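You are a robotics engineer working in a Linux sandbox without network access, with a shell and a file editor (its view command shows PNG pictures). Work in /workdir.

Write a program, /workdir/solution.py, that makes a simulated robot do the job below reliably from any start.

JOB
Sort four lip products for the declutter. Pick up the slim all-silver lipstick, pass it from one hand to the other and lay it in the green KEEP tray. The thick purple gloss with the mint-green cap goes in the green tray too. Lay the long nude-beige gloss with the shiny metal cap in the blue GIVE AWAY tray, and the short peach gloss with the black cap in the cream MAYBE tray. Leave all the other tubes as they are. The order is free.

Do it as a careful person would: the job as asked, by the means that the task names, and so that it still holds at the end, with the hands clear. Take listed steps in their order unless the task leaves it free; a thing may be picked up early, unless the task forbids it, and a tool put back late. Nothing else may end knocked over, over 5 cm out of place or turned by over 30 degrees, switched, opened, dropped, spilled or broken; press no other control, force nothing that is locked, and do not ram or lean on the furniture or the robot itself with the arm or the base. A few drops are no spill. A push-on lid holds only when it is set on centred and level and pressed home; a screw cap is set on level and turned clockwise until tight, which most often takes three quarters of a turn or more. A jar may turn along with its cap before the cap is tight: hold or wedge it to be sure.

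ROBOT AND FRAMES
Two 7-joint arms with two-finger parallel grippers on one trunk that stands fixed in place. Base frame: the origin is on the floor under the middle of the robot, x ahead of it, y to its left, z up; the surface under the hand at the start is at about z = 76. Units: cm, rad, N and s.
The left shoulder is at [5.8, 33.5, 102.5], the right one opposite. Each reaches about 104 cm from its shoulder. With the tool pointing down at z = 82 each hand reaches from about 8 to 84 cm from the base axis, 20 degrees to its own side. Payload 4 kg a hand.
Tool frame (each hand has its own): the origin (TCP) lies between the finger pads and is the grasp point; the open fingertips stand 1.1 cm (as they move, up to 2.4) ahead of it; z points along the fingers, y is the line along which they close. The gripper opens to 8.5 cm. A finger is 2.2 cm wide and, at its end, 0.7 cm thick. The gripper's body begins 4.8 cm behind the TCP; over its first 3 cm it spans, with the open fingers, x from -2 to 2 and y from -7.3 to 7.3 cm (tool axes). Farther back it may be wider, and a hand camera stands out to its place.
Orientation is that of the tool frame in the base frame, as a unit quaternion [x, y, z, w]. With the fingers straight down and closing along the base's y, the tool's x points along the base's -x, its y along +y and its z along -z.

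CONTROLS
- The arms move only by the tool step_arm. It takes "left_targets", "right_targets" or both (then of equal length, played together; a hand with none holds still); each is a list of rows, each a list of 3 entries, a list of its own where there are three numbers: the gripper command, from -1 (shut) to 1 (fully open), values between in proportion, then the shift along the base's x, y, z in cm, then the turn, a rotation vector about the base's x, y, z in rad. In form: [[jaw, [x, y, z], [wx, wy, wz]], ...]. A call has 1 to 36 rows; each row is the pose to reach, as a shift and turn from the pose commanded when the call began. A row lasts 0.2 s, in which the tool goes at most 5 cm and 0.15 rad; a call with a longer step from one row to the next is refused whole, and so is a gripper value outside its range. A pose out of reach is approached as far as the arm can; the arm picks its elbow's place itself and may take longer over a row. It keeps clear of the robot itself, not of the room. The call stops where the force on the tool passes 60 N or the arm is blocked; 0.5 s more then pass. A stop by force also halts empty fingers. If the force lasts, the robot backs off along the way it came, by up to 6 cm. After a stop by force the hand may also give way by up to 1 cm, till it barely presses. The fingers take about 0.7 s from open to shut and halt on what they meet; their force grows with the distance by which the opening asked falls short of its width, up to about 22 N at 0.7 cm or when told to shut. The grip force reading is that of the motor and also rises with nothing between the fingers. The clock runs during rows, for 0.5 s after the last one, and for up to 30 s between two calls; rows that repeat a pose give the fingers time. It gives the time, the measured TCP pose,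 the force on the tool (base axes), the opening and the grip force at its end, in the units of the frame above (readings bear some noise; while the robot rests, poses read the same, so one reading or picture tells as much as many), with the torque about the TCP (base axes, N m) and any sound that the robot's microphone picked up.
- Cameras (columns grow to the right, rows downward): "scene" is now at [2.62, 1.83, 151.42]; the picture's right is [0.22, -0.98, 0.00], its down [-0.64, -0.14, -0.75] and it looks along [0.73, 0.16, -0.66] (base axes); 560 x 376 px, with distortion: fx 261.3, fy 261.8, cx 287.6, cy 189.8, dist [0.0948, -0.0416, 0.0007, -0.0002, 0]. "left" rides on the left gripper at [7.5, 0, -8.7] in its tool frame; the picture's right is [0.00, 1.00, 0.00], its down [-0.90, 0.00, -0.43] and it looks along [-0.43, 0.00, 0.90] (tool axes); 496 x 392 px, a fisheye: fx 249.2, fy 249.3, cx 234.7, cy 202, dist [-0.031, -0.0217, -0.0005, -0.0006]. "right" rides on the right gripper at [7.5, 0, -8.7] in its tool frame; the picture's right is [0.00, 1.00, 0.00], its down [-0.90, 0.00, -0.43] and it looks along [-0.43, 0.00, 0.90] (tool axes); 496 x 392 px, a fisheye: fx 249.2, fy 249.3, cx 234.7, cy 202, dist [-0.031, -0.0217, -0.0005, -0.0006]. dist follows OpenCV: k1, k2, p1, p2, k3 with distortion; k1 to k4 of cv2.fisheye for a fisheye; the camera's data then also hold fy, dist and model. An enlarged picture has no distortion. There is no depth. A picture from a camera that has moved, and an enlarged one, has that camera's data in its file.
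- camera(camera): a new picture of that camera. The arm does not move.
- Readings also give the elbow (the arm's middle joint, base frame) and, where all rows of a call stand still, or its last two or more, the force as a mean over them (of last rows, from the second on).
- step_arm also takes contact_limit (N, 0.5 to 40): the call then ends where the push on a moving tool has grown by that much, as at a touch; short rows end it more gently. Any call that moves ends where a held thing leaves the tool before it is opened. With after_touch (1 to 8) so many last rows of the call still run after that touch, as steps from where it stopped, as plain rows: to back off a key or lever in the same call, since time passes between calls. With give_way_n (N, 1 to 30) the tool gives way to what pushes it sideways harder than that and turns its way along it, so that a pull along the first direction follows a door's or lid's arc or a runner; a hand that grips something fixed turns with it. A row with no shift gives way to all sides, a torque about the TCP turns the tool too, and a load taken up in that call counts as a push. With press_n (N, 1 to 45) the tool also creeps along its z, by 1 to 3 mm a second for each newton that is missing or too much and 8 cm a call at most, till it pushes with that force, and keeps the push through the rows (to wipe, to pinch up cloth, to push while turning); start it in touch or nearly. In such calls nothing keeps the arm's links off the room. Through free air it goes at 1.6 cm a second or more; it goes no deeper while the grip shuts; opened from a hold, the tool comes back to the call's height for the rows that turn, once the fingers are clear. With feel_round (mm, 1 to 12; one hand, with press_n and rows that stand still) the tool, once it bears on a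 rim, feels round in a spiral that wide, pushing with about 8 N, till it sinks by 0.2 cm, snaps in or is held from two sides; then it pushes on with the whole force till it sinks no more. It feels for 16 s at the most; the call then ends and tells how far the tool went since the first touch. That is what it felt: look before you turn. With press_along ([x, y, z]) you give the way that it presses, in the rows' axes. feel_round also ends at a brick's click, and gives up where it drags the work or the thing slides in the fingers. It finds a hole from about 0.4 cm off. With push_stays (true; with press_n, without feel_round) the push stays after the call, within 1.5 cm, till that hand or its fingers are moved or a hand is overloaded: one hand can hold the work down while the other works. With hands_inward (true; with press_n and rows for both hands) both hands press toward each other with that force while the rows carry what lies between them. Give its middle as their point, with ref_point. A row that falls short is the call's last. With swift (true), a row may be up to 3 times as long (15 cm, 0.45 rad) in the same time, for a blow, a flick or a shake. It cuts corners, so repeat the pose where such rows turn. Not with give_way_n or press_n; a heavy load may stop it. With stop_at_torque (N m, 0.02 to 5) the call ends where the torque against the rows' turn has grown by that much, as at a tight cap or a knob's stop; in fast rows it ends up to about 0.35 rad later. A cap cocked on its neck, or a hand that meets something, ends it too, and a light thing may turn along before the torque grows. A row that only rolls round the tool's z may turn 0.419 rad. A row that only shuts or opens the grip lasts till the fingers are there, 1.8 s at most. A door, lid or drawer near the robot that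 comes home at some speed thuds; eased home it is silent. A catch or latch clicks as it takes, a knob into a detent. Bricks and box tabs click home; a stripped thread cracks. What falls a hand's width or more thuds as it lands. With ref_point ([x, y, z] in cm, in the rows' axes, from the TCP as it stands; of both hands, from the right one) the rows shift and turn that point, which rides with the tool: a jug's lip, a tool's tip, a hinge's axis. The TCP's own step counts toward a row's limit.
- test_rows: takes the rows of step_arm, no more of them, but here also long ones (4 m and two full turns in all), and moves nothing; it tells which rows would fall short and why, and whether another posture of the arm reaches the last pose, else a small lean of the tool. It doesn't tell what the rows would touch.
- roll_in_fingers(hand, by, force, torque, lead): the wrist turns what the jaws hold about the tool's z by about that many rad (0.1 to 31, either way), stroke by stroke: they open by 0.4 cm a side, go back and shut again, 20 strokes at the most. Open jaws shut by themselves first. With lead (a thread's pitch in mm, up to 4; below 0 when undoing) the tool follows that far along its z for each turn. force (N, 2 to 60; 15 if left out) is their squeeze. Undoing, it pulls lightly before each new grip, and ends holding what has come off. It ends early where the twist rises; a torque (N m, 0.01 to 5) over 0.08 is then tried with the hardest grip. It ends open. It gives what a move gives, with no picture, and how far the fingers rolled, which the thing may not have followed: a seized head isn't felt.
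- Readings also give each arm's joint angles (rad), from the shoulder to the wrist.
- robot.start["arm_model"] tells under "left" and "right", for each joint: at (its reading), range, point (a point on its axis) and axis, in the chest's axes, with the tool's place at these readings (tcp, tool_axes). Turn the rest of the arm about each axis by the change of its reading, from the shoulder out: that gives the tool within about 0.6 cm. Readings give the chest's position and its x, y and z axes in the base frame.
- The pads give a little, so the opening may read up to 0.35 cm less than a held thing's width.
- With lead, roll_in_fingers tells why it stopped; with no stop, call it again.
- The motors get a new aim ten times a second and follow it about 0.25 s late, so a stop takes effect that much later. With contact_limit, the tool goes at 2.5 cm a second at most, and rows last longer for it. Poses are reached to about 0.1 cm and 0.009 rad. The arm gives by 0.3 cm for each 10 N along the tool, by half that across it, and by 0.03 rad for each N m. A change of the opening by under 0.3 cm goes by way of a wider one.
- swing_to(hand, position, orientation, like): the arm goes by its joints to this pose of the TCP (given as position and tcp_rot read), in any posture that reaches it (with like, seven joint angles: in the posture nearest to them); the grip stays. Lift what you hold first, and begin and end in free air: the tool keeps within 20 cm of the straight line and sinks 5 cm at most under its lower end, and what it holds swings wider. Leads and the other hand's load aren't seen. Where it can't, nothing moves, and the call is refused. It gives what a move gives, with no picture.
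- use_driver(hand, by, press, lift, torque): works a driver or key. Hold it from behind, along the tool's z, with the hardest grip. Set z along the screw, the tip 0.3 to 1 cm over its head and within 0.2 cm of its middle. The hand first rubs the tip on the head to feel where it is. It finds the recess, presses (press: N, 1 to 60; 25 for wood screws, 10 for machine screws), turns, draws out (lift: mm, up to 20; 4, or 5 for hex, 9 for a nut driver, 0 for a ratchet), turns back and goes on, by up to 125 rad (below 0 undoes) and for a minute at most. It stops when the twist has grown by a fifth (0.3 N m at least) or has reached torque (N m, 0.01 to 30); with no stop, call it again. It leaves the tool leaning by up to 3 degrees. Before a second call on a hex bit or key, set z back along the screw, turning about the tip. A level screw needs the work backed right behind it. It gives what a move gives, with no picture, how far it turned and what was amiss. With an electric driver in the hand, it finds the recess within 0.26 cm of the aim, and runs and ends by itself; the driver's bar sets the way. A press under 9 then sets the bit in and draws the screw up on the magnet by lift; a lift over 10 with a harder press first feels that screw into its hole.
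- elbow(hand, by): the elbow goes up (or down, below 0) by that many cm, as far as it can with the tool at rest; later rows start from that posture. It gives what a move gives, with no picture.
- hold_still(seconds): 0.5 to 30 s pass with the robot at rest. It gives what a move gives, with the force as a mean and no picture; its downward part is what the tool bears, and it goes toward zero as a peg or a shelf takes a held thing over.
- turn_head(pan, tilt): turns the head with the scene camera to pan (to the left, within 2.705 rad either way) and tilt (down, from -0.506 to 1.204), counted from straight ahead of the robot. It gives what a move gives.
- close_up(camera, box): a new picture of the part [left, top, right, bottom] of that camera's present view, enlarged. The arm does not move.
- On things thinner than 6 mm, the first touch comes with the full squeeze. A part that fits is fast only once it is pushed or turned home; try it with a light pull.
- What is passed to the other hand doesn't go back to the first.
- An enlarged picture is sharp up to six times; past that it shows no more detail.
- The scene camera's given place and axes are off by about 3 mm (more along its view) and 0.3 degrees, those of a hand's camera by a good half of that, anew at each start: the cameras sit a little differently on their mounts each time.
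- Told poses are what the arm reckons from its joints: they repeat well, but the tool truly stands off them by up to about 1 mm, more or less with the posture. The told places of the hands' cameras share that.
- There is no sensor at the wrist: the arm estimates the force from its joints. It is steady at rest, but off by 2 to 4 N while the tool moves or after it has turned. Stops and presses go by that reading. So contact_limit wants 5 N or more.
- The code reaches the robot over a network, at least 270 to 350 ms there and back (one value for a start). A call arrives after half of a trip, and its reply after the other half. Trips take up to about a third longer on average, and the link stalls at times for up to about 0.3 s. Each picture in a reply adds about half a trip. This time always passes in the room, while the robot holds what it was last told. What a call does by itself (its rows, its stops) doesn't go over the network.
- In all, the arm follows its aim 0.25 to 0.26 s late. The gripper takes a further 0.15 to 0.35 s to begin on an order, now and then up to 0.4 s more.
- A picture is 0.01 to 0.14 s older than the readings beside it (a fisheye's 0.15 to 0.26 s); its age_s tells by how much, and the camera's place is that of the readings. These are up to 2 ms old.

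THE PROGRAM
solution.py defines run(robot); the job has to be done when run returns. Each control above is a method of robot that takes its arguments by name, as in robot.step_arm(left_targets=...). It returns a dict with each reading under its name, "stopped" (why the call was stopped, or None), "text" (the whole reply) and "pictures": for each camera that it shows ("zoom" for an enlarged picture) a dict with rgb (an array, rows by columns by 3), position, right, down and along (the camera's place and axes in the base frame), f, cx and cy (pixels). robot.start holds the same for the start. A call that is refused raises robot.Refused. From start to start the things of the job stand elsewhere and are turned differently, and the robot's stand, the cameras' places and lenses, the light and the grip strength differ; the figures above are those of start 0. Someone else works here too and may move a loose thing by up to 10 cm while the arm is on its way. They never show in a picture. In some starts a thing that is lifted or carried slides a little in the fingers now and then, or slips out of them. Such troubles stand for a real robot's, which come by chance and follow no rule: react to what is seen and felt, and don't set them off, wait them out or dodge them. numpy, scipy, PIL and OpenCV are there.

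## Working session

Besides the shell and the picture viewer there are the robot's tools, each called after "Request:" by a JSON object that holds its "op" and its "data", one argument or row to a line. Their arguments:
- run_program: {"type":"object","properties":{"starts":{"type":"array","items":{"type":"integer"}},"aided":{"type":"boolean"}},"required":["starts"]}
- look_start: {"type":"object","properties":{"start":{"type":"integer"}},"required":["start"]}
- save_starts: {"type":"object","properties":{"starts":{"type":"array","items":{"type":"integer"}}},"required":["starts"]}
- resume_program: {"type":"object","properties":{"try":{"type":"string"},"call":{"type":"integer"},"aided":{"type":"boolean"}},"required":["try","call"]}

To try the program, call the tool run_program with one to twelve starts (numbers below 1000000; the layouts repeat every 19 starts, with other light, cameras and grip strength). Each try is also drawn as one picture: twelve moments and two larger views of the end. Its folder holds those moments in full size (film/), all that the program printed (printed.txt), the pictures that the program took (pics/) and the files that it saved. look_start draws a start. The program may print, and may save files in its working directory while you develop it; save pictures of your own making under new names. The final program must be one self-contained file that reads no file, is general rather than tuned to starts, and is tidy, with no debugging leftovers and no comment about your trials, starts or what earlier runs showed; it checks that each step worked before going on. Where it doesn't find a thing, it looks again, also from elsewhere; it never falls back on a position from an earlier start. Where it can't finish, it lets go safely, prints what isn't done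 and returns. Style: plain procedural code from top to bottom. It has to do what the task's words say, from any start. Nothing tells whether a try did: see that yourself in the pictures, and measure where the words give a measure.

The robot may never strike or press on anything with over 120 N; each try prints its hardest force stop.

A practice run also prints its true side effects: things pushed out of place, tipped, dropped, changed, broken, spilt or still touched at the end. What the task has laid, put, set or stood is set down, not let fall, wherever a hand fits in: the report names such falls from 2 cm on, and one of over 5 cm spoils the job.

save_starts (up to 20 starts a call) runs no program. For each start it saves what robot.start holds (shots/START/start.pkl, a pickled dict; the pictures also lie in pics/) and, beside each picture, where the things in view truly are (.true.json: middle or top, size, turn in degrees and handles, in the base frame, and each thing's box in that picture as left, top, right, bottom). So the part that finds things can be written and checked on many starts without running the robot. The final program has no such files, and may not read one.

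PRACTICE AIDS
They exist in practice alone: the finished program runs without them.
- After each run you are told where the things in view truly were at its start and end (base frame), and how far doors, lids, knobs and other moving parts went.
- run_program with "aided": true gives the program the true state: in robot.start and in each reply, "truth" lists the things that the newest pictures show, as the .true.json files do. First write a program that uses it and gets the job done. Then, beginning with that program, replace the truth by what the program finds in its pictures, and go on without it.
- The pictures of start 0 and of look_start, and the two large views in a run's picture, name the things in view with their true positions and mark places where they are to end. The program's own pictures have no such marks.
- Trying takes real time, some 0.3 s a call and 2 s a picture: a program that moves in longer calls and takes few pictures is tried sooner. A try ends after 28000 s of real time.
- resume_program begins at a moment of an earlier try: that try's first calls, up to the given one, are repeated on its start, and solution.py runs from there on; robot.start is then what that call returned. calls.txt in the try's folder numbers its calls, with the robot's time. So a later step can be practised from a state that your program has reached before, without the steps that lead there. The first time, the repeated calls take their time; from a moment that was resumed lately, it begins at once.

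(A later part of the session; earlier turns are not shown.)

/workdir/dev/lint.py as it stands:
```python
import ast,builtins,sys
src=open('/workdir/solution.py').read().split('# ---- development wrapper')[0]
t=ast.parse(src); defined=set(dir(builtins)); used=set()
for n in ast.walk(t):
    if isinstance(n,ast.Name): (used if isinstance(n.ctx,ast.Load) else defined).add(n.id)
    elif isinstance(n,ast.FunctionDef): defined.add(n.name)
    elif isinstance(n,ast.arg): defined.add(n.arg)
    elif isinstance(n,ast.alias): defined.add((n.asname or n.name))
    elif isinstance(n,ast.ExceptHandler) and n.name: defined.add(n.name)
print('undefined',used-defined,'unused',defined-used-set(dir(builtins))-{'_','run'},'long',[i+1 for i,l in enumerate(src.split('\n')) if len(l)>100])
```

View /workdir/v/a.png

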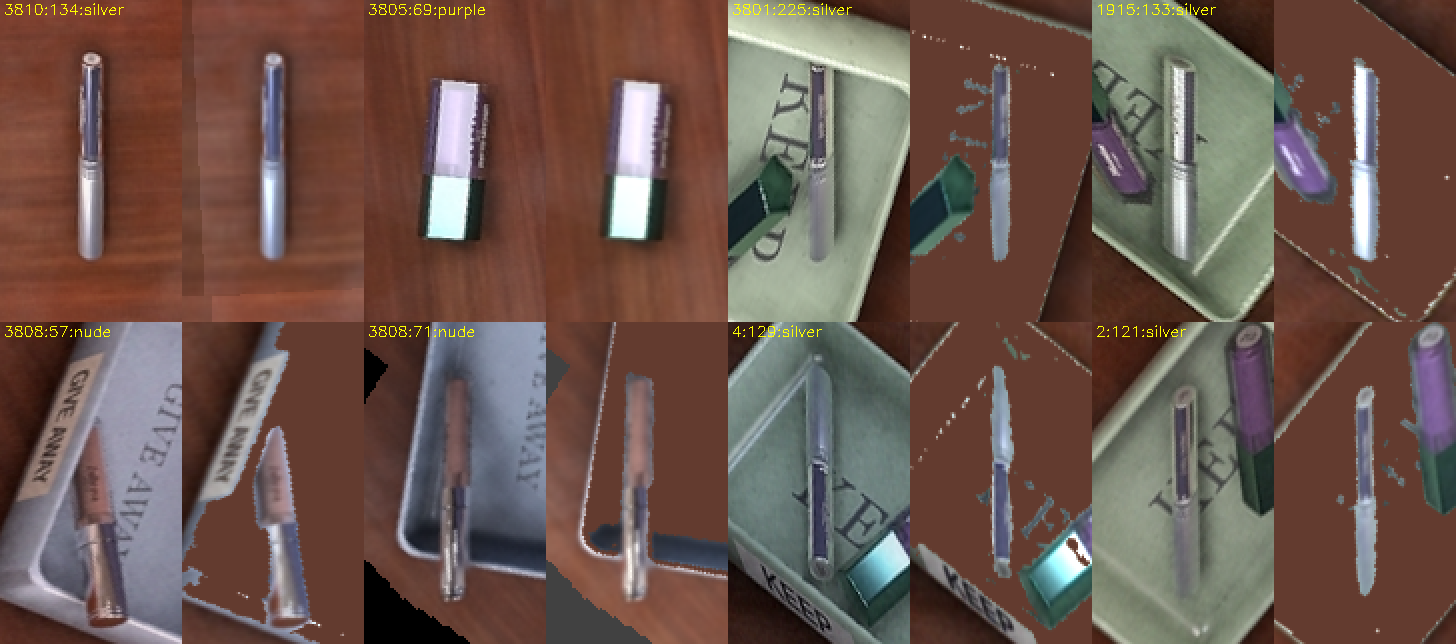

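```bash
cd /workdir && cat build.sh && wc -l src/*.py && cat src/p1.py
```

```text
#!/bin/sh
cd /workdir
if [ "$1" = final ]; then cat src/p1.py src/p2.py src/p3.py > solution.py; else cat src/p1.py src/p2.py src/p3.py src/dbg.py $1 > solution.py; fi
python -c "exec(open('solution.py').read())" && wc -l solution.py
python dev/lint.py
   90 src/dbg.py
   29 src/inject.py
  441 src/p1.py
  234 src/p2.py
  380 src/p3.py
 1174 total
"""Sort four lip products into the KEEP, GIVE AWAY and MAYBE trays.

Lengths are in cm and angles in rad, in the base frame unless said otherwise.
A tool pose is the array [x, y, z, heading, pitch, roll]. With all three angles
at zero the fingers point down and the hand camera is on the far side; pitch
swings the fingertips out along the heading, and roll swings them to its left.
A tube or tray that was found is a dict with its middle "at" and its "angle",
which for a tube points toward the cap.
"""
import contextlib
import itertools

import cv2
import numpy as np
from scipy.optimize import minimize
from scipy.spatial.transform import Rotation

TABLE = 76.0
UP = np.array([0.0, 0.0, 1.0])
SIDE = {"left": 1, "right": -1}
OTHER = {"left": "right", "right": "left"}
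WORK_MIDDLE = np.array([70.0, 0.0, TABLE])
WORK_HALF_SIZE = np.array([34.0, 46.0])

LEFT_SHOULDER = np.array([5.8, 33.5, 102.5])
WRIST_TO_TCP = 31.0
LONGEST_STRETCH = 72.0
FULL_OPENING = 8.5
PARK_POSE = np.array([42.0, 42.0, 100.0, 0.0, 0.0, 0.0])
PARK_JOINTS = [-0.35, 0.26, -0.2, 1.71, 0.05, 1.17, 0.1]
PITCHES = np.radians(range(0, 56, 5))
HEADINGS = np.radians(sorted(range(-120, 121, 6), key=abs))
PAD_CLEARANCE = 0.12
RELEASE_GAP = 0.35
CARRY_HEIGHT = 4.5
TRAVEL_HEIGHT = TABLE + 18
REGRASP_COST = 4.0
CHANGE_HANDS_COST = 2.0
GIVER_SHIFT = 2.7
PADS_APART = 4.5
RECEIVER_GRIP = {"shift": -2.0, "deeper": 0.3}

# Each part of a tube is (colour, from, to, half width), measured from its middle.
# A tube that has look-alikes on the table must match more strictly.
TUBES = {
    "nude gloss": {"tray": "blue", "length": 11.0, "radius": 0.7, "lookalikes": True,
                   "parts": [("beige", -5.0, 0.2, 0.5), ("metal", 0.9, 5.5, 0.55)]},
    "peach gloss": {"tray": "cream", "length": 6.1, "radius": 0.7, "lookalikes": False,
                    "parts": [("peach", -2.9, -0.6, 0.6), ("black", -0.5, 3.15, 0.72)]},
    "purple gloss": {"tray": "green", "length": 7.9, "radius": 1.12, "lookalikes": False,
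                     "parts": [("purple", -3.4, 0.7, 0.85), ("mint", 0.9, 3.95, 1.05)]},
    "silver lipstick": {"tray": "green", "length": 9.6, "radius": 0.62, "lookalikes": True,
                        "parts": [("metal", -4.8, 0.0, 0.5), ("satin", 0.0, 4.8, 0.58)]},
}
TO_PASS = "silver lipstick"
FREE_END = dict(TUBES[TO_PASS], parts=[("metal", -4.4, 0.8, 0.5)])
TRIES = 5

TRAYS = ("green", "cream", "blue")
TRAY_OUTER = np.array([8.5, 5.75])
TRAY_INNER = np.array([7.8, 5.0])
TRAY_FLOOR = 0.4
TRAY_HEIGHT = 2.8

# Ranges of log lightness, log red/green and log blue/green, in a picture
# balanced so that the table's wood has the tone WOOD.
WOOD = np.array([0.0, 0.47, -0.2], np.float32)
COLOURS = {
    "wood": ((-2.0, 0.55), (0.33, 1.0), (-0.6, -0.04)),
    "beige": ((0.45, 1.6), (0.10, 0.29), (-0.10, 0.04)),
    "peach": ((0.5, 1.6), (0.07, 0.29), (-0.09, 0.05)),
    "black": ((-3.0, -0.42), (-0.12, 0.24), (-0.12, 0.2)),
    "purple": ((-0.1, 1.4), (0.06, 0.45), (0.13, 0.6)),
    "mint": ((-1.3, 1.6), (-1.0, -0.17), (-0.35, 0.25)),
    "metal": ((-0.2, 1.8), (-0.04, 0.16), (-0.07, 0.22)),
    "satin": ((0.45, 1.8), (-0.03, 0.14), (-0.04, 0.13)),
    "green": ((0.4, 1.5), (-0.2, -0.04), (-0.2, -0.02)),
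    "cream": ((0.7, 1.8), (-0.02, 0.12), (-0.14, 0.0)),
    "blue": ((0.4, 1.5), (-0.25, -0.04), (0.07, 0.3)),
    "pale": ((0.25, 2.0), (-0.25, 0.16), (-0.2, 0.3)),
}
COLOUR_FADE = (0.25, 0.08, 0.07)
TRAY_SPREAD = (1.2, 0.075, 0.075)
LEAST_BEIGE_WARMTH = 0.115


# ---------------------------------------------------------------- geometry

def wrap(angle):
    return (angle + np.pi) % (2 * np.pi) - np.pi


def direction(angle):
    return np.array([np.cos(angle), np.sin(angle), 0.0])


def tool_axes(angles):
    """The tool's x, y and z axes, as columns, for (heading, pitch, roll)."""
    heading, pitch, roll = angles
    return Rotation.from_euler("ZXY", [heading, roll, -pitch]).as_matrix() * [1, -1, -1]


def tool_angles(axes):
    heading, roll, pitch = Rotation.from_matrix(axes * [1, -1, -1]).as_euler("ZXY")
    return np.array([heading, -pitch, roll])


def to_base(pose, points):
    """Tool-frame points in the base frame."""
    return pose[:3] + points @ tool_axes(pose[3:]).T


def raised(pose, height, back=0.0):
    """A pose lifted by height and drawn back along its fingers."""
    return np.append(to_base(pose, -back * UP) + height * UP, pose[3:])


def level_axes(angle):
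    """The level directions along and across an angle, as rows."""
    return np.array([direction(angle), direction(angle + np.pi / 2)])


def to_local(thing, points):
    """Where points lie along and across a tube or tray."""
    return (points - thing["at"]) @ level_axes(thing["angle"]).T


def outside(thing, half_size, corner, points):
    """Level distance from a rounded rectangle about a thing; negative inside it."""
    over = np.abs(to_local(thing, points)) - half_size + corner
    along, across = over[..., 0], over[..., 1]
    return (np.hypot(np.maximum(along, 0), np.maximum(across, 0))
            + np.minimum(np.maximum(along, across), 0) - corner)


def tip_reach(opening):
    """How far the fingertips stand ahead of the TCP."""
    return np.sqrt(5.715 ** 2 - (opening / 2 - 0.55) ** 2) - 3.27


def hand_boxes(opening):
    """Points on the long edges of boxes, in the tool frame, that cover the gripper."""
    gap, tip = opening / 2, tip_reach(opening)
    finger = [((-1.1, 1.1), (gap, gap + 0.7), (tip - 3.8, tip)),
              ((-0.7, 0.7), (gap, gap + 1.35), (tip - 2.2, tip - 0.6)),
              ((-1.4, 1.4), (gap + 0.2, gap + 1.6), (tip - 5.2, tip - 3.8)),
              ((-1.4, 1.4), (gap + 0.2, gap + 3.3), (tip - 6.5, tip - 4.4)),
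              ((-2.0, 2.0), (0.0, gap + 1.6), (-8.5, -4.2)),
              ((-1.0, 1.0), (3.0, 6.3 + gap / 4), (-9.0, tip - 7.0))]
    boxes = [(x, (sign * y[0], sign * y[1]), z) for x, y, z in finger for sign in (1, -1)]
    boxes += [((-5.3, -3.0), (-1.6, 1.6), (-12.2, -8.5)),
              ((-3.5, 3.5), (-3.5, 3.5), (-18.0, -10.3)),
              ((6.5, 9.8), (-1.5, 1.5), (-11.7, -8.3))]
    return [np.array(list(itertools.product(x, y, np.linspace(*z, 8 if z[1] == tip else 3))))
            for x, y, z in boxes]


def seen_at_level(eye, points, level):
    """Where the lines of sight through points cross the height level."""
    return eye + (points - eye) * (level - eye[2]) / (points[..., 2:] - eye[2])


# ---------------------------------------------------------------- pictures

def project(picture, points):
    """Column and row of base-frame points; far outside for what is out of view."""
    offset = points - np.asarray(picture["position"])
    x, y, z = (offset @ np.asarray(picture[axis]) for axis in ("right", "down", "along"))
    across = np.hypot(x, y) + 1e-9
    angle = np.arctan2(across, z)
    if picture.get("model") == "fisheye":
        radius = angle * np.polyval([*picture["dist"][3::-1], 1], angle ** 2)
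    else:
        radius = np.tan(np.minimum(angle, 1.2))
        if picture.get("dist") is not None:
            radius = radius * np.polyval([*picture["dist"][1::-1], 1], radius ** 2)
    column = picture["cx"] + picture["f"] * radius * x / across
    row = picture["cy"] + picture.get("fy", picture["f"]) * radius * y / across
    return np.where(angle < 0.98, column, -1e4), row


def tones(rgb):
    """Log lightness and two log colour ratios, balanced on the wood in view."""
    red, green, blue = np.moveaxis(np.log(np.asarray(rgb, np.float32) + 8), 2, 0)
    tone = np.dstack([(red + green + blue) / 3, red - green, blue - green])
    tone = cv2.GaussianBlur(tone, (0, 0), 0.7)
    wood = tone[(tone[..., 1] > 0.27) & (tone[..., 2] < 0.05)]
    reference = np.median(wood, axis=0) if len(wood) > 500 else WOOD + np.float32([4.3, 0, 0])
    return tone - reference + WOOD


def likeness(tone, colour):
    """From 0 to 1, how well each pixel fits a colour; 0 where nothing was seen."""
    miss = 0.0
    for channel, (low, high) in enumerate(COLOURS[colour]):
        value = tone[..., channel]
        miss = miss + (np.maximum(np.maximum(low - value, value - high), 0)
                       / COLOUR_FADE[channel]) ** 2
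    return np.nan_to_num(np.clip(1 - np.sqrt(miss), 0, 1))


def plane_grid(middle, half_size, step, axes=np.eye(3)):
    """Points of a plane, with rows along the first axis and columns along the second."""
    first, second = (np.arange(-half, half + step / 2, step) for half in half_size)
    return middle + first[:, None, None] * axes[0] + second[None, :, None] * axes[1]


def flatten(pictures, grid):
    """The tones seen at the grid's points; later pictures win, NaN is unseen."""
    flat = np.full(grid.shape, np.nan, np.float32)
    for picture in pictures:
        column, row = project(picture, grid)
        seen = cv2.remap(picture["tone"], column.astype(np.float32), row.astype(np.float32),
                         cv2.INTER_LINEAR, borderValue=(np.nan,) * 3)
        flat = np.where(np.isnan(seen), flat, seen)
    return flat


def silhouette(picture, points):
    """Which pixels of a picture the convex body around the points covers."""
    column, row = project(picture, points)
    pixels = np.rint(np.column_stack([column, row])[column > -1e3]).astype(np.int32)
    covered = np.zeros(picture["rgb"].shape[:2], np.uint8)
    if len(pixels):
        cv2.fillConvexPoly(covered, cv2.convexHull(pixels), 1)
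    return cv2.dilate(covered, np.ones((7, 7), np.uint8)) > 0


def without_trays(picture, trays):
    """The picture with each tray's own colour turned to wood, so that what lies in it shows."""
    tone = picture["tone"].copy()
    not_wood = (likeness(tone, "wood") < 0.5) & ~np.isnan(tone[..., 0])
    for tray in trays.values():
        foot = plane_grid(tray["at"], TRAY_OUTER, 0.5, level_axes(tray["angle"])).reshape(-1, 3)
        covered = not_wood & silhouette(picture, np.vstack([foot, foot + TRAY_HEIGHT * UP]))
        if covered.any():
            apart = (tone - np.median(tone[covered], axis=0)) / TRAY_SPREAD
            tone[covered & (np.linalg.norm(apart, axis=2) < 1)] = WOOD
    return dict(picture, tone=tone)


# ---------------------------------------------------------------- finding things

def patch(reach, step, angle, start, end, half_width):
    """A soft-edged, turned rectangle on a square kernel."""
    count = int(reach / step) + 1
    first, second = np.mgrid[-count:count + 1, -count:count + 1].astype(np.float32) * step
    along = first * float(np.cos(angle)) + second * float(np.sin(angle))
    across = second * float(np.cos(angle)) - first * float(np.sin(angle))
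    depth = np.minimum(np.minimum(along - start, end - along), half_width - np.abs(across))
    return np.clip(depth / step + 0.5, 0, 1)


def match_shape(shape, flat, step, angles):
    """Per cell, the best score and its angle: each part has its colour, its surround has not."""
    end = shape["length"] / 2
    reach = np.hypot(end + 1, shape["radius"] + 1)
    maps = [likeness(flat, part[0]) for part in shape["parts"]]
    best = np.zeros(flat.shape[:2])
    best_angle = np.zeros(flat.shape[:2])
    for angle in angles:
        whole = patch(reach, step, angle, -end - 0.1, end + 0.1, shape["radius"] + 0.1)
        score = 1.0
        for seen, (_, start, stop, half) in zip(maps, shape["parts"]):
            inner = patch(reach, step, angle, start, stop, half)
            ring = patch(reach, step, angle, start - 1, stop + 1, half + 1) * (1 - whole)
            kernel = inner / inner.sum() - ring / ring.sum()
            fit = cv2.filter2D(seen, -1, kernel, borderType=cv2.BORDER_CONSTANT)
            score = score * np.maximum(fit, 0)
        best_angle[score > best] = angle
        best = np.maximum(best, score)
    return best ** (1 / len(maps)), best_angle


def peak(scores):
    return np.unravel_index(scores.argmax(), scores.shape)


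def fit_in_plane(shape, pictures, at, axes, slack, turns):
    """Middle, turn and score of the best match within slack of at, along and across the axes."""
    grid = plane_grid(at, np.add(slack, (6.8, 2.9)), 0.08, axes)
    scores, angles = match_shape(shape, flatten(pictures, grid), 0.08, np.radians(turns))
    scores *= (np.abs((grid - at) @ np.transpose(axes)) < slack).all(axis=2)
    cell = peak(scores)
    return grid[cell], angles[cell], scores[cell]


def fit_tube(shape, pictures, at, angle):
    """The exact place of a tube that lies about at the given place and angle, either way round."""
    fits = []
    for way in (angle, angle + np.pi):
        middle, turn, score = fit_in_plane(shape, pictures, at, level_axes(way), (2.2, 0.6),
                                           range(-6, 7))
        fits.append({"at": middle, "angle": way + turn, "score": score})
    return max(fits, key=lambda fit: fit["score"])


def is_really(tube, pictures):
    """Whether a match is slim and evenly coloured, and is not a longer, shorter or greyer tube."""
    shape = TUBES[tube["name"]]
    grid = plane_grid(tube["at"], (8, 4.5), 0.1, level_axes(tube["angle"]))
    flat = flatten(pictures, grid)
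    along, across = np.moveaxis(to_local(tube, grid), 2, 0)
    flanks = [sign * across > shape["radius"] + 0.2 for sign in (1, -1)]
    core = np.abs(across) < 0.35
    wood = likeness(flat, "wood")
    light = np.maximum(likeness(flat, "metal"), likeness(flat, "beige"))
    grey = flat[..., 1] - flat[..., 2] < LEAST_BEIGE_WARMTH
    for way, (colour, start, stop, half) in zip((-1, 1), shape["parts"]):
        seen = likeness(flat, colour)
        for middle in (0.75 * start + 0.25 * stop, 0.25 * start + 0.75 * stop):
            stretch = np.abs(along - middle) < (stop - start) / 4
            within = seen[stretch & (np.abs(across) < half)].mean()
            if within - max(seen[stretch & flank].mean() for flank in flanks) < 0.25:
                return False
        tip = core & (np.abs(way * along - max(-start, stop) + 0.6) < 0.4)
        beyond = core & (np.abs(way * along - shape["length"] / 2 - 1.2) < 0.5)
        greyer = colour == "beige" and grey[core & (along > start) & (along < stop)].mean() > 0.5
        if shape["lookalikes"] and (light[beyond].mean() > 0.5 or wood[tip].mean() > 0.4 or greyer):
            return False
    return True


def floor_under(trays, point):
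    """Height of the table, or of a tray's floor, under a point."""
    in_tray = any(outside(tray, TRAY_INNER, 1.0, point) < 0.3 for tray in trays.values())
    return TABLE + TRAY_FLOOR * in_tray


def behind_wall(trays, eye, point):
    """Whether a tray's near wall stands between the eye and a point."""
    at_rim = seen_at_level(eye, point, TABLE + TRAY_HEIGHT)
    return any(outside(tray, TRAY_OUTER, 1.5, point) < 0 < outside(tray, TRAY_INNER, 1.0, at_rim)
               for tray in trays.values())


def find_tube(name, pictures, trays, middle, half_size):
    """The named tube, if it lies in the level area about middle; else None."""
    shape = TUBES[name]
    pictures = [without_trays(picture, trays) for picture in pictures]
    eye = np.asarray(pictures[0]["position"])
    grid = plane_grid(np.append(middle[:2], TABLE + shape["radius"]), np.add(half_size, 5), 0.25)
    scores, angles = match_shape(shape, flatten(pictures, grid), 0.25, np.radians(range(0, 360, 6)))
    scores *= (np.abs(grid - middle)[..., :2] < half_size).all(axis=2)
    best, least = None, 0.65 if shape["lookalikes"] else 0.42
    for _ in range(12):
        cell = peak(scores)
        if scores[cell] < 0.8 * least:
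            break
        level = floor_under(trays, grid[cell]) + shape["radius"]
        tube = fit_tube(shape, pictures, seen_at_level(eye, grid[cell], level), angles[cell])
        tube["name"] = name
        if (tube["score"] > least and not behind_wall(trays, eye, tube["at"])
                and is_really(tube, pictures)):
            best, least = tube, tube["score"]
        scores[outside({"at": grid[cell], "angle": angles[cell]}, (5, 1.2), 0, grid) < 0] = 0
    return best


def outside_outline(tray, eye, points):
    """Distance of level points from the outline that a tray has, seen from eye."""
    distances = []
    for level in (0.2, TRAY_HEIGHT / 2, TRAY_HEIGHT - 0.2):
        behind = seen_at_level(eye, points, TABLE + level)
        taper = 0.12 * (TRAY_HEIGHT - level)
        distances.append(outside(tray, TRAY_OUTER - taper, 1.5, behind))
    return np.min(distances, axis=0)


def fit_tray(guess, pictures):
    """The exact place of a tray near a guess, or None if no tray's outline is there."""
    eye = np.asarray(pictures[0]["position"])
    grid = plane_grid(guess["at"] + 1.4 * UP, (15, 15), 0.25)
    flat = flatten(pictures, grid)
    pale, wood = likeness(flat, "pale"), likeness(flat, "wood")

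    def shifted(change):
        return {"at": guess["at"] + [change[0], change[1], 0],
                "angle": guess["angle"] + change[2] / 8}

    def misfit(change):
        covered = np.clip(0.5 - outside_outline(shifted(change), eye, grid) / 0.6, 0, 1)
        return np.sum(covered * (wood - pale))

    simplex = np.vstack([np.zeros(3), np.eye(3)])
    change = minimize(misfit, simplex[0], method="Nelder-Mead",
                      options={"initial_simplex": simplex, "xatol": 0.03, "fatol": 0.5}).x
    distance = outside_outline(shifted(change), eye, grid)
    seen = ~np.isnan(flat[..., 0])
    within, around = seen & (distance < -0.4), seen & (distance > 0.4) & (distance < 1.2)
    if (np.abs(change).max() > 4 or around.sum() < 300 or wood[within].mean() > 0.08
            or pale[within].mean() < 0.3 or pale[around].mean() > 0.3):
        return None
    return shifted(change)


def find_tray(colour, pictures, middle, half_size):
    """The tray of that colour, if it stands in the area about middle; else None."""
    grid = plane_grid(np.append(middle[:2], TABLE + TRAY_HEIGHT / 2), np.add(half_size, 10), 0.5)
    length, width = TRAY_OUTER + 0.7
    shape = {"length": 2 * length, "radius": width, "parts": [(colour, -length, length, width)]}
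    scores, angles = match_shape(shape, flatten(pictures, grid), 0.5, np.radians(range(0, 180, 10)))
    scores *= (np.abs(grid - middle)[..., :2] < half_size).all(axis=2)
    for _ in range(4):
        cell = peak(scores)
        if scores[cell] < 0.2:
            break
        tray = fit_tray({"at": np.append(grid[cell][:2], TABLE), "angle": angles[cell]}, pictures)
        if tray:
            return tray
        scores[np.linalg.norm(grid - grid[cell], axis=2) < 8] = 0
    return None


def clutter_map(pictures, trays, middle, half_size, step, without=None):
    """Signed distance to whatever is not wood, a tray or the tube given as without."""
    eye = np.asarray(pictures[0]["position"])
    grid = plane_grid(np.append(middle[:2], TABLE + 0.7), half_size, step)
    flat = flatten(pictures, grid)
    reddish = flat[..., 1] + flat[..., 2] > 0.45
    taken = ((likeness(flat, "wood") < 0.3) | reddish) & ~np.isnan(flat[..., 0])
    for tray in trays.values():
        taken &= outside_outline(tray, eye, grid) > 0.6
    if without:
        shape = TUBES[without["name"]]
        size = (shape["length"] / 2 + shape["radius"] * 0.6, shape["radius"] * 1.15)
        taken &= outside(without, size, 0, seen_at_level(eye, grid, without["at"][2])) > 0
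    speck = np.ones((2 * round(0.2 / step) + 1,) * 2, np.uint8)
    taken = cv2.morphologyEx(taken.astype(np.uint8), cv2.MORPH_OPEN, speck)
    distance = (cv2.distanceTransform(1 - taken, cv2.DIST_L2, cv2.DIST_MASK_PRECISE)
                - cv2.distanceTransform(taken, cv2.DIST_L2, cv2.DIST_MASK_PRECISE))
    return {"distance": np.minimum(distance * step, 20), "corner": grid[0, 0], "step": step,
            "eye": eye}


def clutter_distance(clutter, points):
    """Level distance of points from the clutter; large beyond the map."""
    cell = np.rint((points[..., :2] - clutter["corner"][:2]) / clutter["step"]).astype(int)
    held_in = np.clip(cell, 0, np.subtract(clutter["distance"].shape, 1))
    distance = clutter["distance"][held_in[..., 0], held_in[..., 1]]
    return np.where((cell == held_in).all(axis=-1), distance, 20.0)
```

```bash
cd /workdir && cat src/p2.py
```

```text
# ---------------------------------------------------------------- planning

def wrist_offset(hand, places, angles):
    """The way from the shoulder to the wrist when the tool is at these places."""
    return places - WRIST_TO_TCP * tool_axes(angles)[:, 2] - LEFT_SHOULDER * [1, SIDE[hand], 1]


def within_reach(hand, pose):
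    """The pose, drawn in as far as needed to keep the elbow bent."""
    x, y, z = wrist_offset(hand, pose[:3], pose[3:])
    excess = max(np.hypot(x, y) - np.sqrt(LONGEST_STRETCH ** 2 - z ** 2), 0)
    return np.append(pose[:3] - excess * direction(np.arctan2(y, x)), pose[3:])


def strain(hand, places, angles):
    """The cost of holding the tool at these places and angles; infinite out of reach."""
    wrist = wrist_offset(hand, places, angles)
    stretch = np.linalg.norm(wrist, axis=-1)
    twist = np.abs(angles[0] - np.arctan2(wrist[..., 1], wrist[..., 0]))
    cost = 0.4 * np.maximum(stretch - 69, 0) ** 2 + np.maximum(twist - 1.5, 0)
    in_reach = (stretch > 33) & (stretch < LONGEST_STRETCH) & (twist < 2.25)
    return np.where(in_reach, cost, np.inf)


def crowding(room):
    """The cost of having only this much room."""
    return 8 * np.maximum(0.8 - room, 0) ** 2 + 0.3 * np.maximum(2 - room, 0)


def room_for(scene, name, points):
    """The least distance of each set of points from tray walls, other tubes and tall things."""
    height = points[..., 2] - TABLE
    clutter = scene["clutter"]
    behind = seen_at_level(clutter["eye"], points, TABLE + 0.7)
    # A thing that stands as high as a point covers the table from its foot to behind it.
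    tall = np.max([clutter_distance(clutter, place)
                   for place in (points, (points + behind) / 2, behind)], axis=0) - 1
    among_tubes = name in scene["tubes"] and outside(scene["tubes"][name], (9, 9), 9, points) < 0
    gaps = [np.where((height < 4) | among_tubes, 20, tall)]
    for tray in scene["trays"].values():
        wall = np.abs(outside(tray, (TRAY_INNER + TRAY_OUTER) / 2, 1.3, points)) - 0.35
        gaps.append(np.maximum(wall, height - TRAY_HEIGHT))
    for other in scene["done"] - {name}:
        shape = TUBES[other]
        beside = outside(scene["tubes"][other], (shape["length"] / 2, shape["radius"]), 0, points)
        gaps.append(np.maximum(beside, height - TRAY_FLOOR - 2 * shape["radius"]))
    return np.min(gaps, axis=0).min(axis=-1)


def make_grip(name, pitch, shift=0.0, by_ends=False, deeper=0.0):
    """How a tube sits in the tool frame when it lies level and the tool has that pitch.

    The pads reach down nearly to the tube's underside, or by deeper more, and meet it
    shift ahead of its middle. The axis points toward the cap.
    """
    shape = TUBES[name]
    width = shape["length"] if by_ends else 2 * shape["radius"]
    sin, cos = np.sin(pitch), np.cos(pitch)
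    ahead, above = np.array([cos, 0, sin]), np.array([sin, 0, -cos])
    depth = shape["radius"] - PAD_CLEARANCE + deeper
    contact = min(2.2, depth / max(sin, 0.01)) / cos
    middle = ([-1.1, 0, tip_reach(width)] + depth * above
              + (contact / 2 - depth * sin / cos - shift) * ahead)
    return {"name": name, "width": width, "pitch": pitch, "by_ends": by_ends, "middle": middle,
            "axis": np.array([0, 1, 0]) if by_ends else ahead}


def best_place(scene, hand, grip, area, step=0.3):
    """Cost and tool pose for laying a held tube down in a tray or an area of that size."""
    name = grip["name"]
    length, radius = TUBES[name]["length"], TUBES[name]["radius"]
    middle = np.append(area["at"][:2], floor_under(scene["trays"], area["at"]) + radius)
    spots = plane_grid(middle, (5.4, 2.7), step, level_axes(area["angle"])).reshape(-1, 3)
    gripper = np.vstack(hand_boxes(grip["width"] + 2 * RELEASE_GAP)) - grip["middle"]
    shared = any(TUBES[other]["tray"] == TUBES[name]["tray"]
                 for other in TUBES.keys() - scene["done"] - {name})
    leans = [(grip["pitch"], roll) for roll in (0, 0.13, -0.13, 0.26, -0.26)]
    if grip["by_ends"]:
        leans = [(pitch, 0) for pitch in PITCHES]
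    best = (np.inf, None)
    for lean, heading in itertools.product(leans, area.get("headings", HEADINGS)):
        angles = (heading, *lean)
        axes = tool_axes(angles)
        body, along = gripper @ axes.T, axes @ grip["axis"]
        across = np.cross(UP, along)
        drop = max(PAD_CLEARANCE - radius - body[:, 2].min(), 0)
        places = spots + drop * UP - axes @ grip["middle"]
        outline = np.array([part * length * along + side * radius * across
                            for part in np.linspace(-0.5, 0.5, 9) for side in (1, -1)])
        margin = -outside(area, TRAY_INNER, 1.0, spots[:, None] + outline[[0, 1, -2, -1]]).max(1)
        cost = strain(hand, places, angles) + 3 * drop + 0.02 * np.hypot(*(spots - middle).T[:2])
        cost += 1.5 * shared * np.maximum(2.2 - np.abs((spots - middle) @ across), 0)
        hopeful = (margin > 0.25) & (drop < 0.9) & (cost + crowding(margin) < best[0])
        for batch in np.array_split(np.flatnonzero(hopeful), 4):
            batch = batch[cost[batch] + crowding(margin[batch]) < best[0]]
            if len(batch):
                total = cost[batch] + sum(
                    crowding(room_for(scene, name, spots[batch, None] + points))
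                    for points in (outline, body + drop * UP))
                if total.min() < best[0]:
                    best = (total.min(), np.append(places[batch[total.argmin()]], angles))
    return best


def laying_cost(scene, hand, grip):
    """A quick estimate of the cost of getting a tube, held so, into its tray."""
    tray = scene["trays"][TUBES[grip["name"]]["tray"]]
    return 2 * grip["pitch"] + best_place(scene, hand, grip, tray, step=0.9)[0]


def grasp_pose(grip, tube):
    """The tool pose at which a lying tube sits in the fingers as the grip says."""
    heading = wrap(tube["angle"] + np.arctan2(grip["axis"][1], grip["axis"][0]))
    angles = (heading, grip["pitch"], 0)
    return np.append(tube["at"] - tool_axes(angles) @ grip["middle"], angles)


def grip_choices(scene, name):
    """The grips that may be taken on a tube, each with its "hand", its "cost" and what is "next".

    A grip that cannot go on to the "tray" or to the other "hand" goes to the "table",
    where the tube can be picked up in a better way.
    """
    giving = name == TO_PASS and not scene["passed"]
    hands = [scene["receiver"]] if name == TO_PASS and scene["passed"] else list(SIDE)
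    style = RECEIVER_GRIP if giving else {}
    costs = {(hand, pitch): laying_cost(scene, hand, make_grip(name, pitch, **style))
             for hand in hands for pitch in PITCHES}
    least = min(costs.values())
    if least == np.inf:
        raise RuntimeError(f"the tray for the {name} is out of reach")
    if giving:
        scene["receiver"], costs = min(costs, key=costs.get)[0], {}
    offers = []
    for hand in hands:
        for pitch, shift in itertools.product(PITCHES, (0, 1, -1, 2, -2)):
            cost = costs.get((hand, pitch), np.inf)
            offers.append((hand, make_grip(name, pitch, shift), cost, 0.6 * abs(shift)))
        if giving and hand != scene["receiver"]:
            for pitch in PITCHES[:4]:
                offers.append((hand, make_grip(name, pitch, GIVER_SHIFT), least + 2 * pitch, 0))
        if TUBES[name]["length"] < FULL_OPENING - 1.5:
            for shift in (0, 0.6, -0.6):
                grip = make_grip(name, 0, shift, by_ends=True)
                offers.append((hand, grip, laying_cost(scene, hand, grip), 1.5 + abs(shift)))
    choices = []
    for hand, grip, cost, extra in offers:
        cost, goal = min((cost, "hand" if giving else "tray"),
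                         (least + REGRASP_COST + 2 * grip["pitch"], "table"))
        choices += [dict(grip, hand=hand, axis=way * grip["axis"], cost=cost + extra, next=goal)
                    for way in (1, -1)]
    return choices


def best_grasp(scene, tube, pictures, grips, at_hand=None):
    """The grip, with the fingers' "opening", that picks a tube up and spares its neighbours."""
    near = clutter_map(pictures, scene["trays"], tube["at"], (10, 10), 0.1, without=tube)
    best = {"cost": np.inf}
    for grip, gap in itertools.product(grips, (1.2, 0.7, 0.4)):
        pose = grasp_pose(grip, tube)
        opening = min(grip["width"] + 2 * gap, FULL_OPENING)
        cost = grip["cost"] + strain(grip["hand"], pose[:3] + 4 * UP, pose[3:]) + crowding(gap)
        cost += CHANGE_HANDS_COST * (grip["hand"] != at_hand)
        if cost < best["cost"]:
            points = to_base(pose, np.vstack(hand_boxes(opening) + hand_boxes(grip["width"])))
            low = points[points[:, 2] < TABLE + 1.6]
            cost += crowding(room_for(scene, tube["name"], points))
            cost += crowding(clutter_distance(near, low).min())
            if cost < best["cost"]:
                best = dict(grip, cost=cost, opening=opening)
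    if best["cost"] == np.inf:
        raise RuntimeError(f"the {tube['name']} is out of reach")
    return best


def free_area(scene):
    """An empty piece of table that both hands reach, for tubes lying crosswise."""
    spots = plane_grid(np.array([50.0, 0.0, TABLE]), (6, 14), 1.0).reshape(-1, 3)
    room = np.min([clutter_distance(scene["clutter"], spots),
                   *(outside(tray, TRAY_OUTER, 1.5, spots) for tray in scene["trays"].values())],
                  axis=0)
    worth = np.minimum(room, 11) - 0.2 * np.linalg.norm(spots - spots.mean(axis=0), axis=1)
    return {"at": spots[worth.argmax()], "angle": np.pi / 2, "headings": (np.pi / 2, -np.pi / 2)}


def receiving_grip(scene, given):
    """The grip that takes the lipstick by its free end and suits the tray best."""
    ahead = given["axis"] * np.sign(given["axis"][0])
    held_at = (make_grip(TO_PASS, 0)["middle"] - given["middle"]) @ ahead
    if held_at < 0.8:
        raise RuntimeError(f"too little of the {TO_PASS} stands out to take it over")
    style = dict(RECEIVER_GRIP, shift=min(RECEIVER_GRIP["shift"], held_at - PADS_APART))
    grips = [make_grip(TO_PASS, max(pitch, given["pitch"]), **style) for pitch in PITCHES]
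    taken = min(grips, key=lambda grip: laying_cost(scene, scene["receiver"], grip))
    return dict(taken, axis=taken["axis"] * np.sign(given["axis"][0]), next="tray")


def measure_grip(grip, pose, picture):
    """How the lipstick really sits in a hand at that pose, from a side view of its free end."""
    axes = tool_axes(pose[3:])
    sin, cos = np.sin(grip["pitch"]), np.cos(grip["pitch"])
    plane = np.array([[cos, 0, sin], [sin, 0, -cos]]) @ axes.T
    middle, turn, score = fit_in_plane(FREE_END, [picture], to_base(pose, grip["middle"]), plane,
                                       (2.5, 2.5), range(-40, 41, 2))
    if score < 0.3:
        raise RuntimeError(f"the free end of the {TO_PASS} is not to be seen")
    return dict(grip, pitch=grip["pitch"] - turn, middle=(middle - pose[:3]) @ axes,
                axis=Rotation.from_rotvec([0, turn, 0]).apply(grip["axis"]))


def handover_poses(scene, given, taken):
    """Poses of the giving and the receiving hand, leaning toward each other at a right angle."""
    lean = SIDE[scene["receiver"]] * np.pi / 4
    receiver_axes = tool_axes((0, 0, -lean))
    tilt = receiver_axes @ tool_axes((0, taken["pitch"], -lean)).T
    giver_axes = tilt @ tool_axes((0, given["pitch"], lean))
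    middle = free_area(scene)["at"] + (CARRY_HEIGHT + 0.5) * UP
    return [np.append(middle - axes @ grip["middle"], tool_angles(axes))
            for axes, grip in ((giver_axes, given), (receiver_axes, taken))]


def best_view(scene, spot):
    """Cost, hand and tool pose for a look at a spot with a hand camera."""
    views = []
    for hand, pitch in itertools.product(SIDE, PITCHES):
        x, y, _ = spot - LEFT_SHOULDER * [1, SIDE[hand], 1]
        angles = (np.arctan2(y, x), pitch, 0)
        pose = np.append(spot + 4 * UP - 10 * tool_axes(angles)[:, 2], angles)
        room = room_for(scene, None, to_base(pose, np.vstack(hand_boxes(FULL_OPENING))))
        cost = strain(hand, pose[:3], angles) + pitch if room > 1 else np.inf
        views.append((cost, hand, pose))
    return min(views, key=lambda view: view[0])
```

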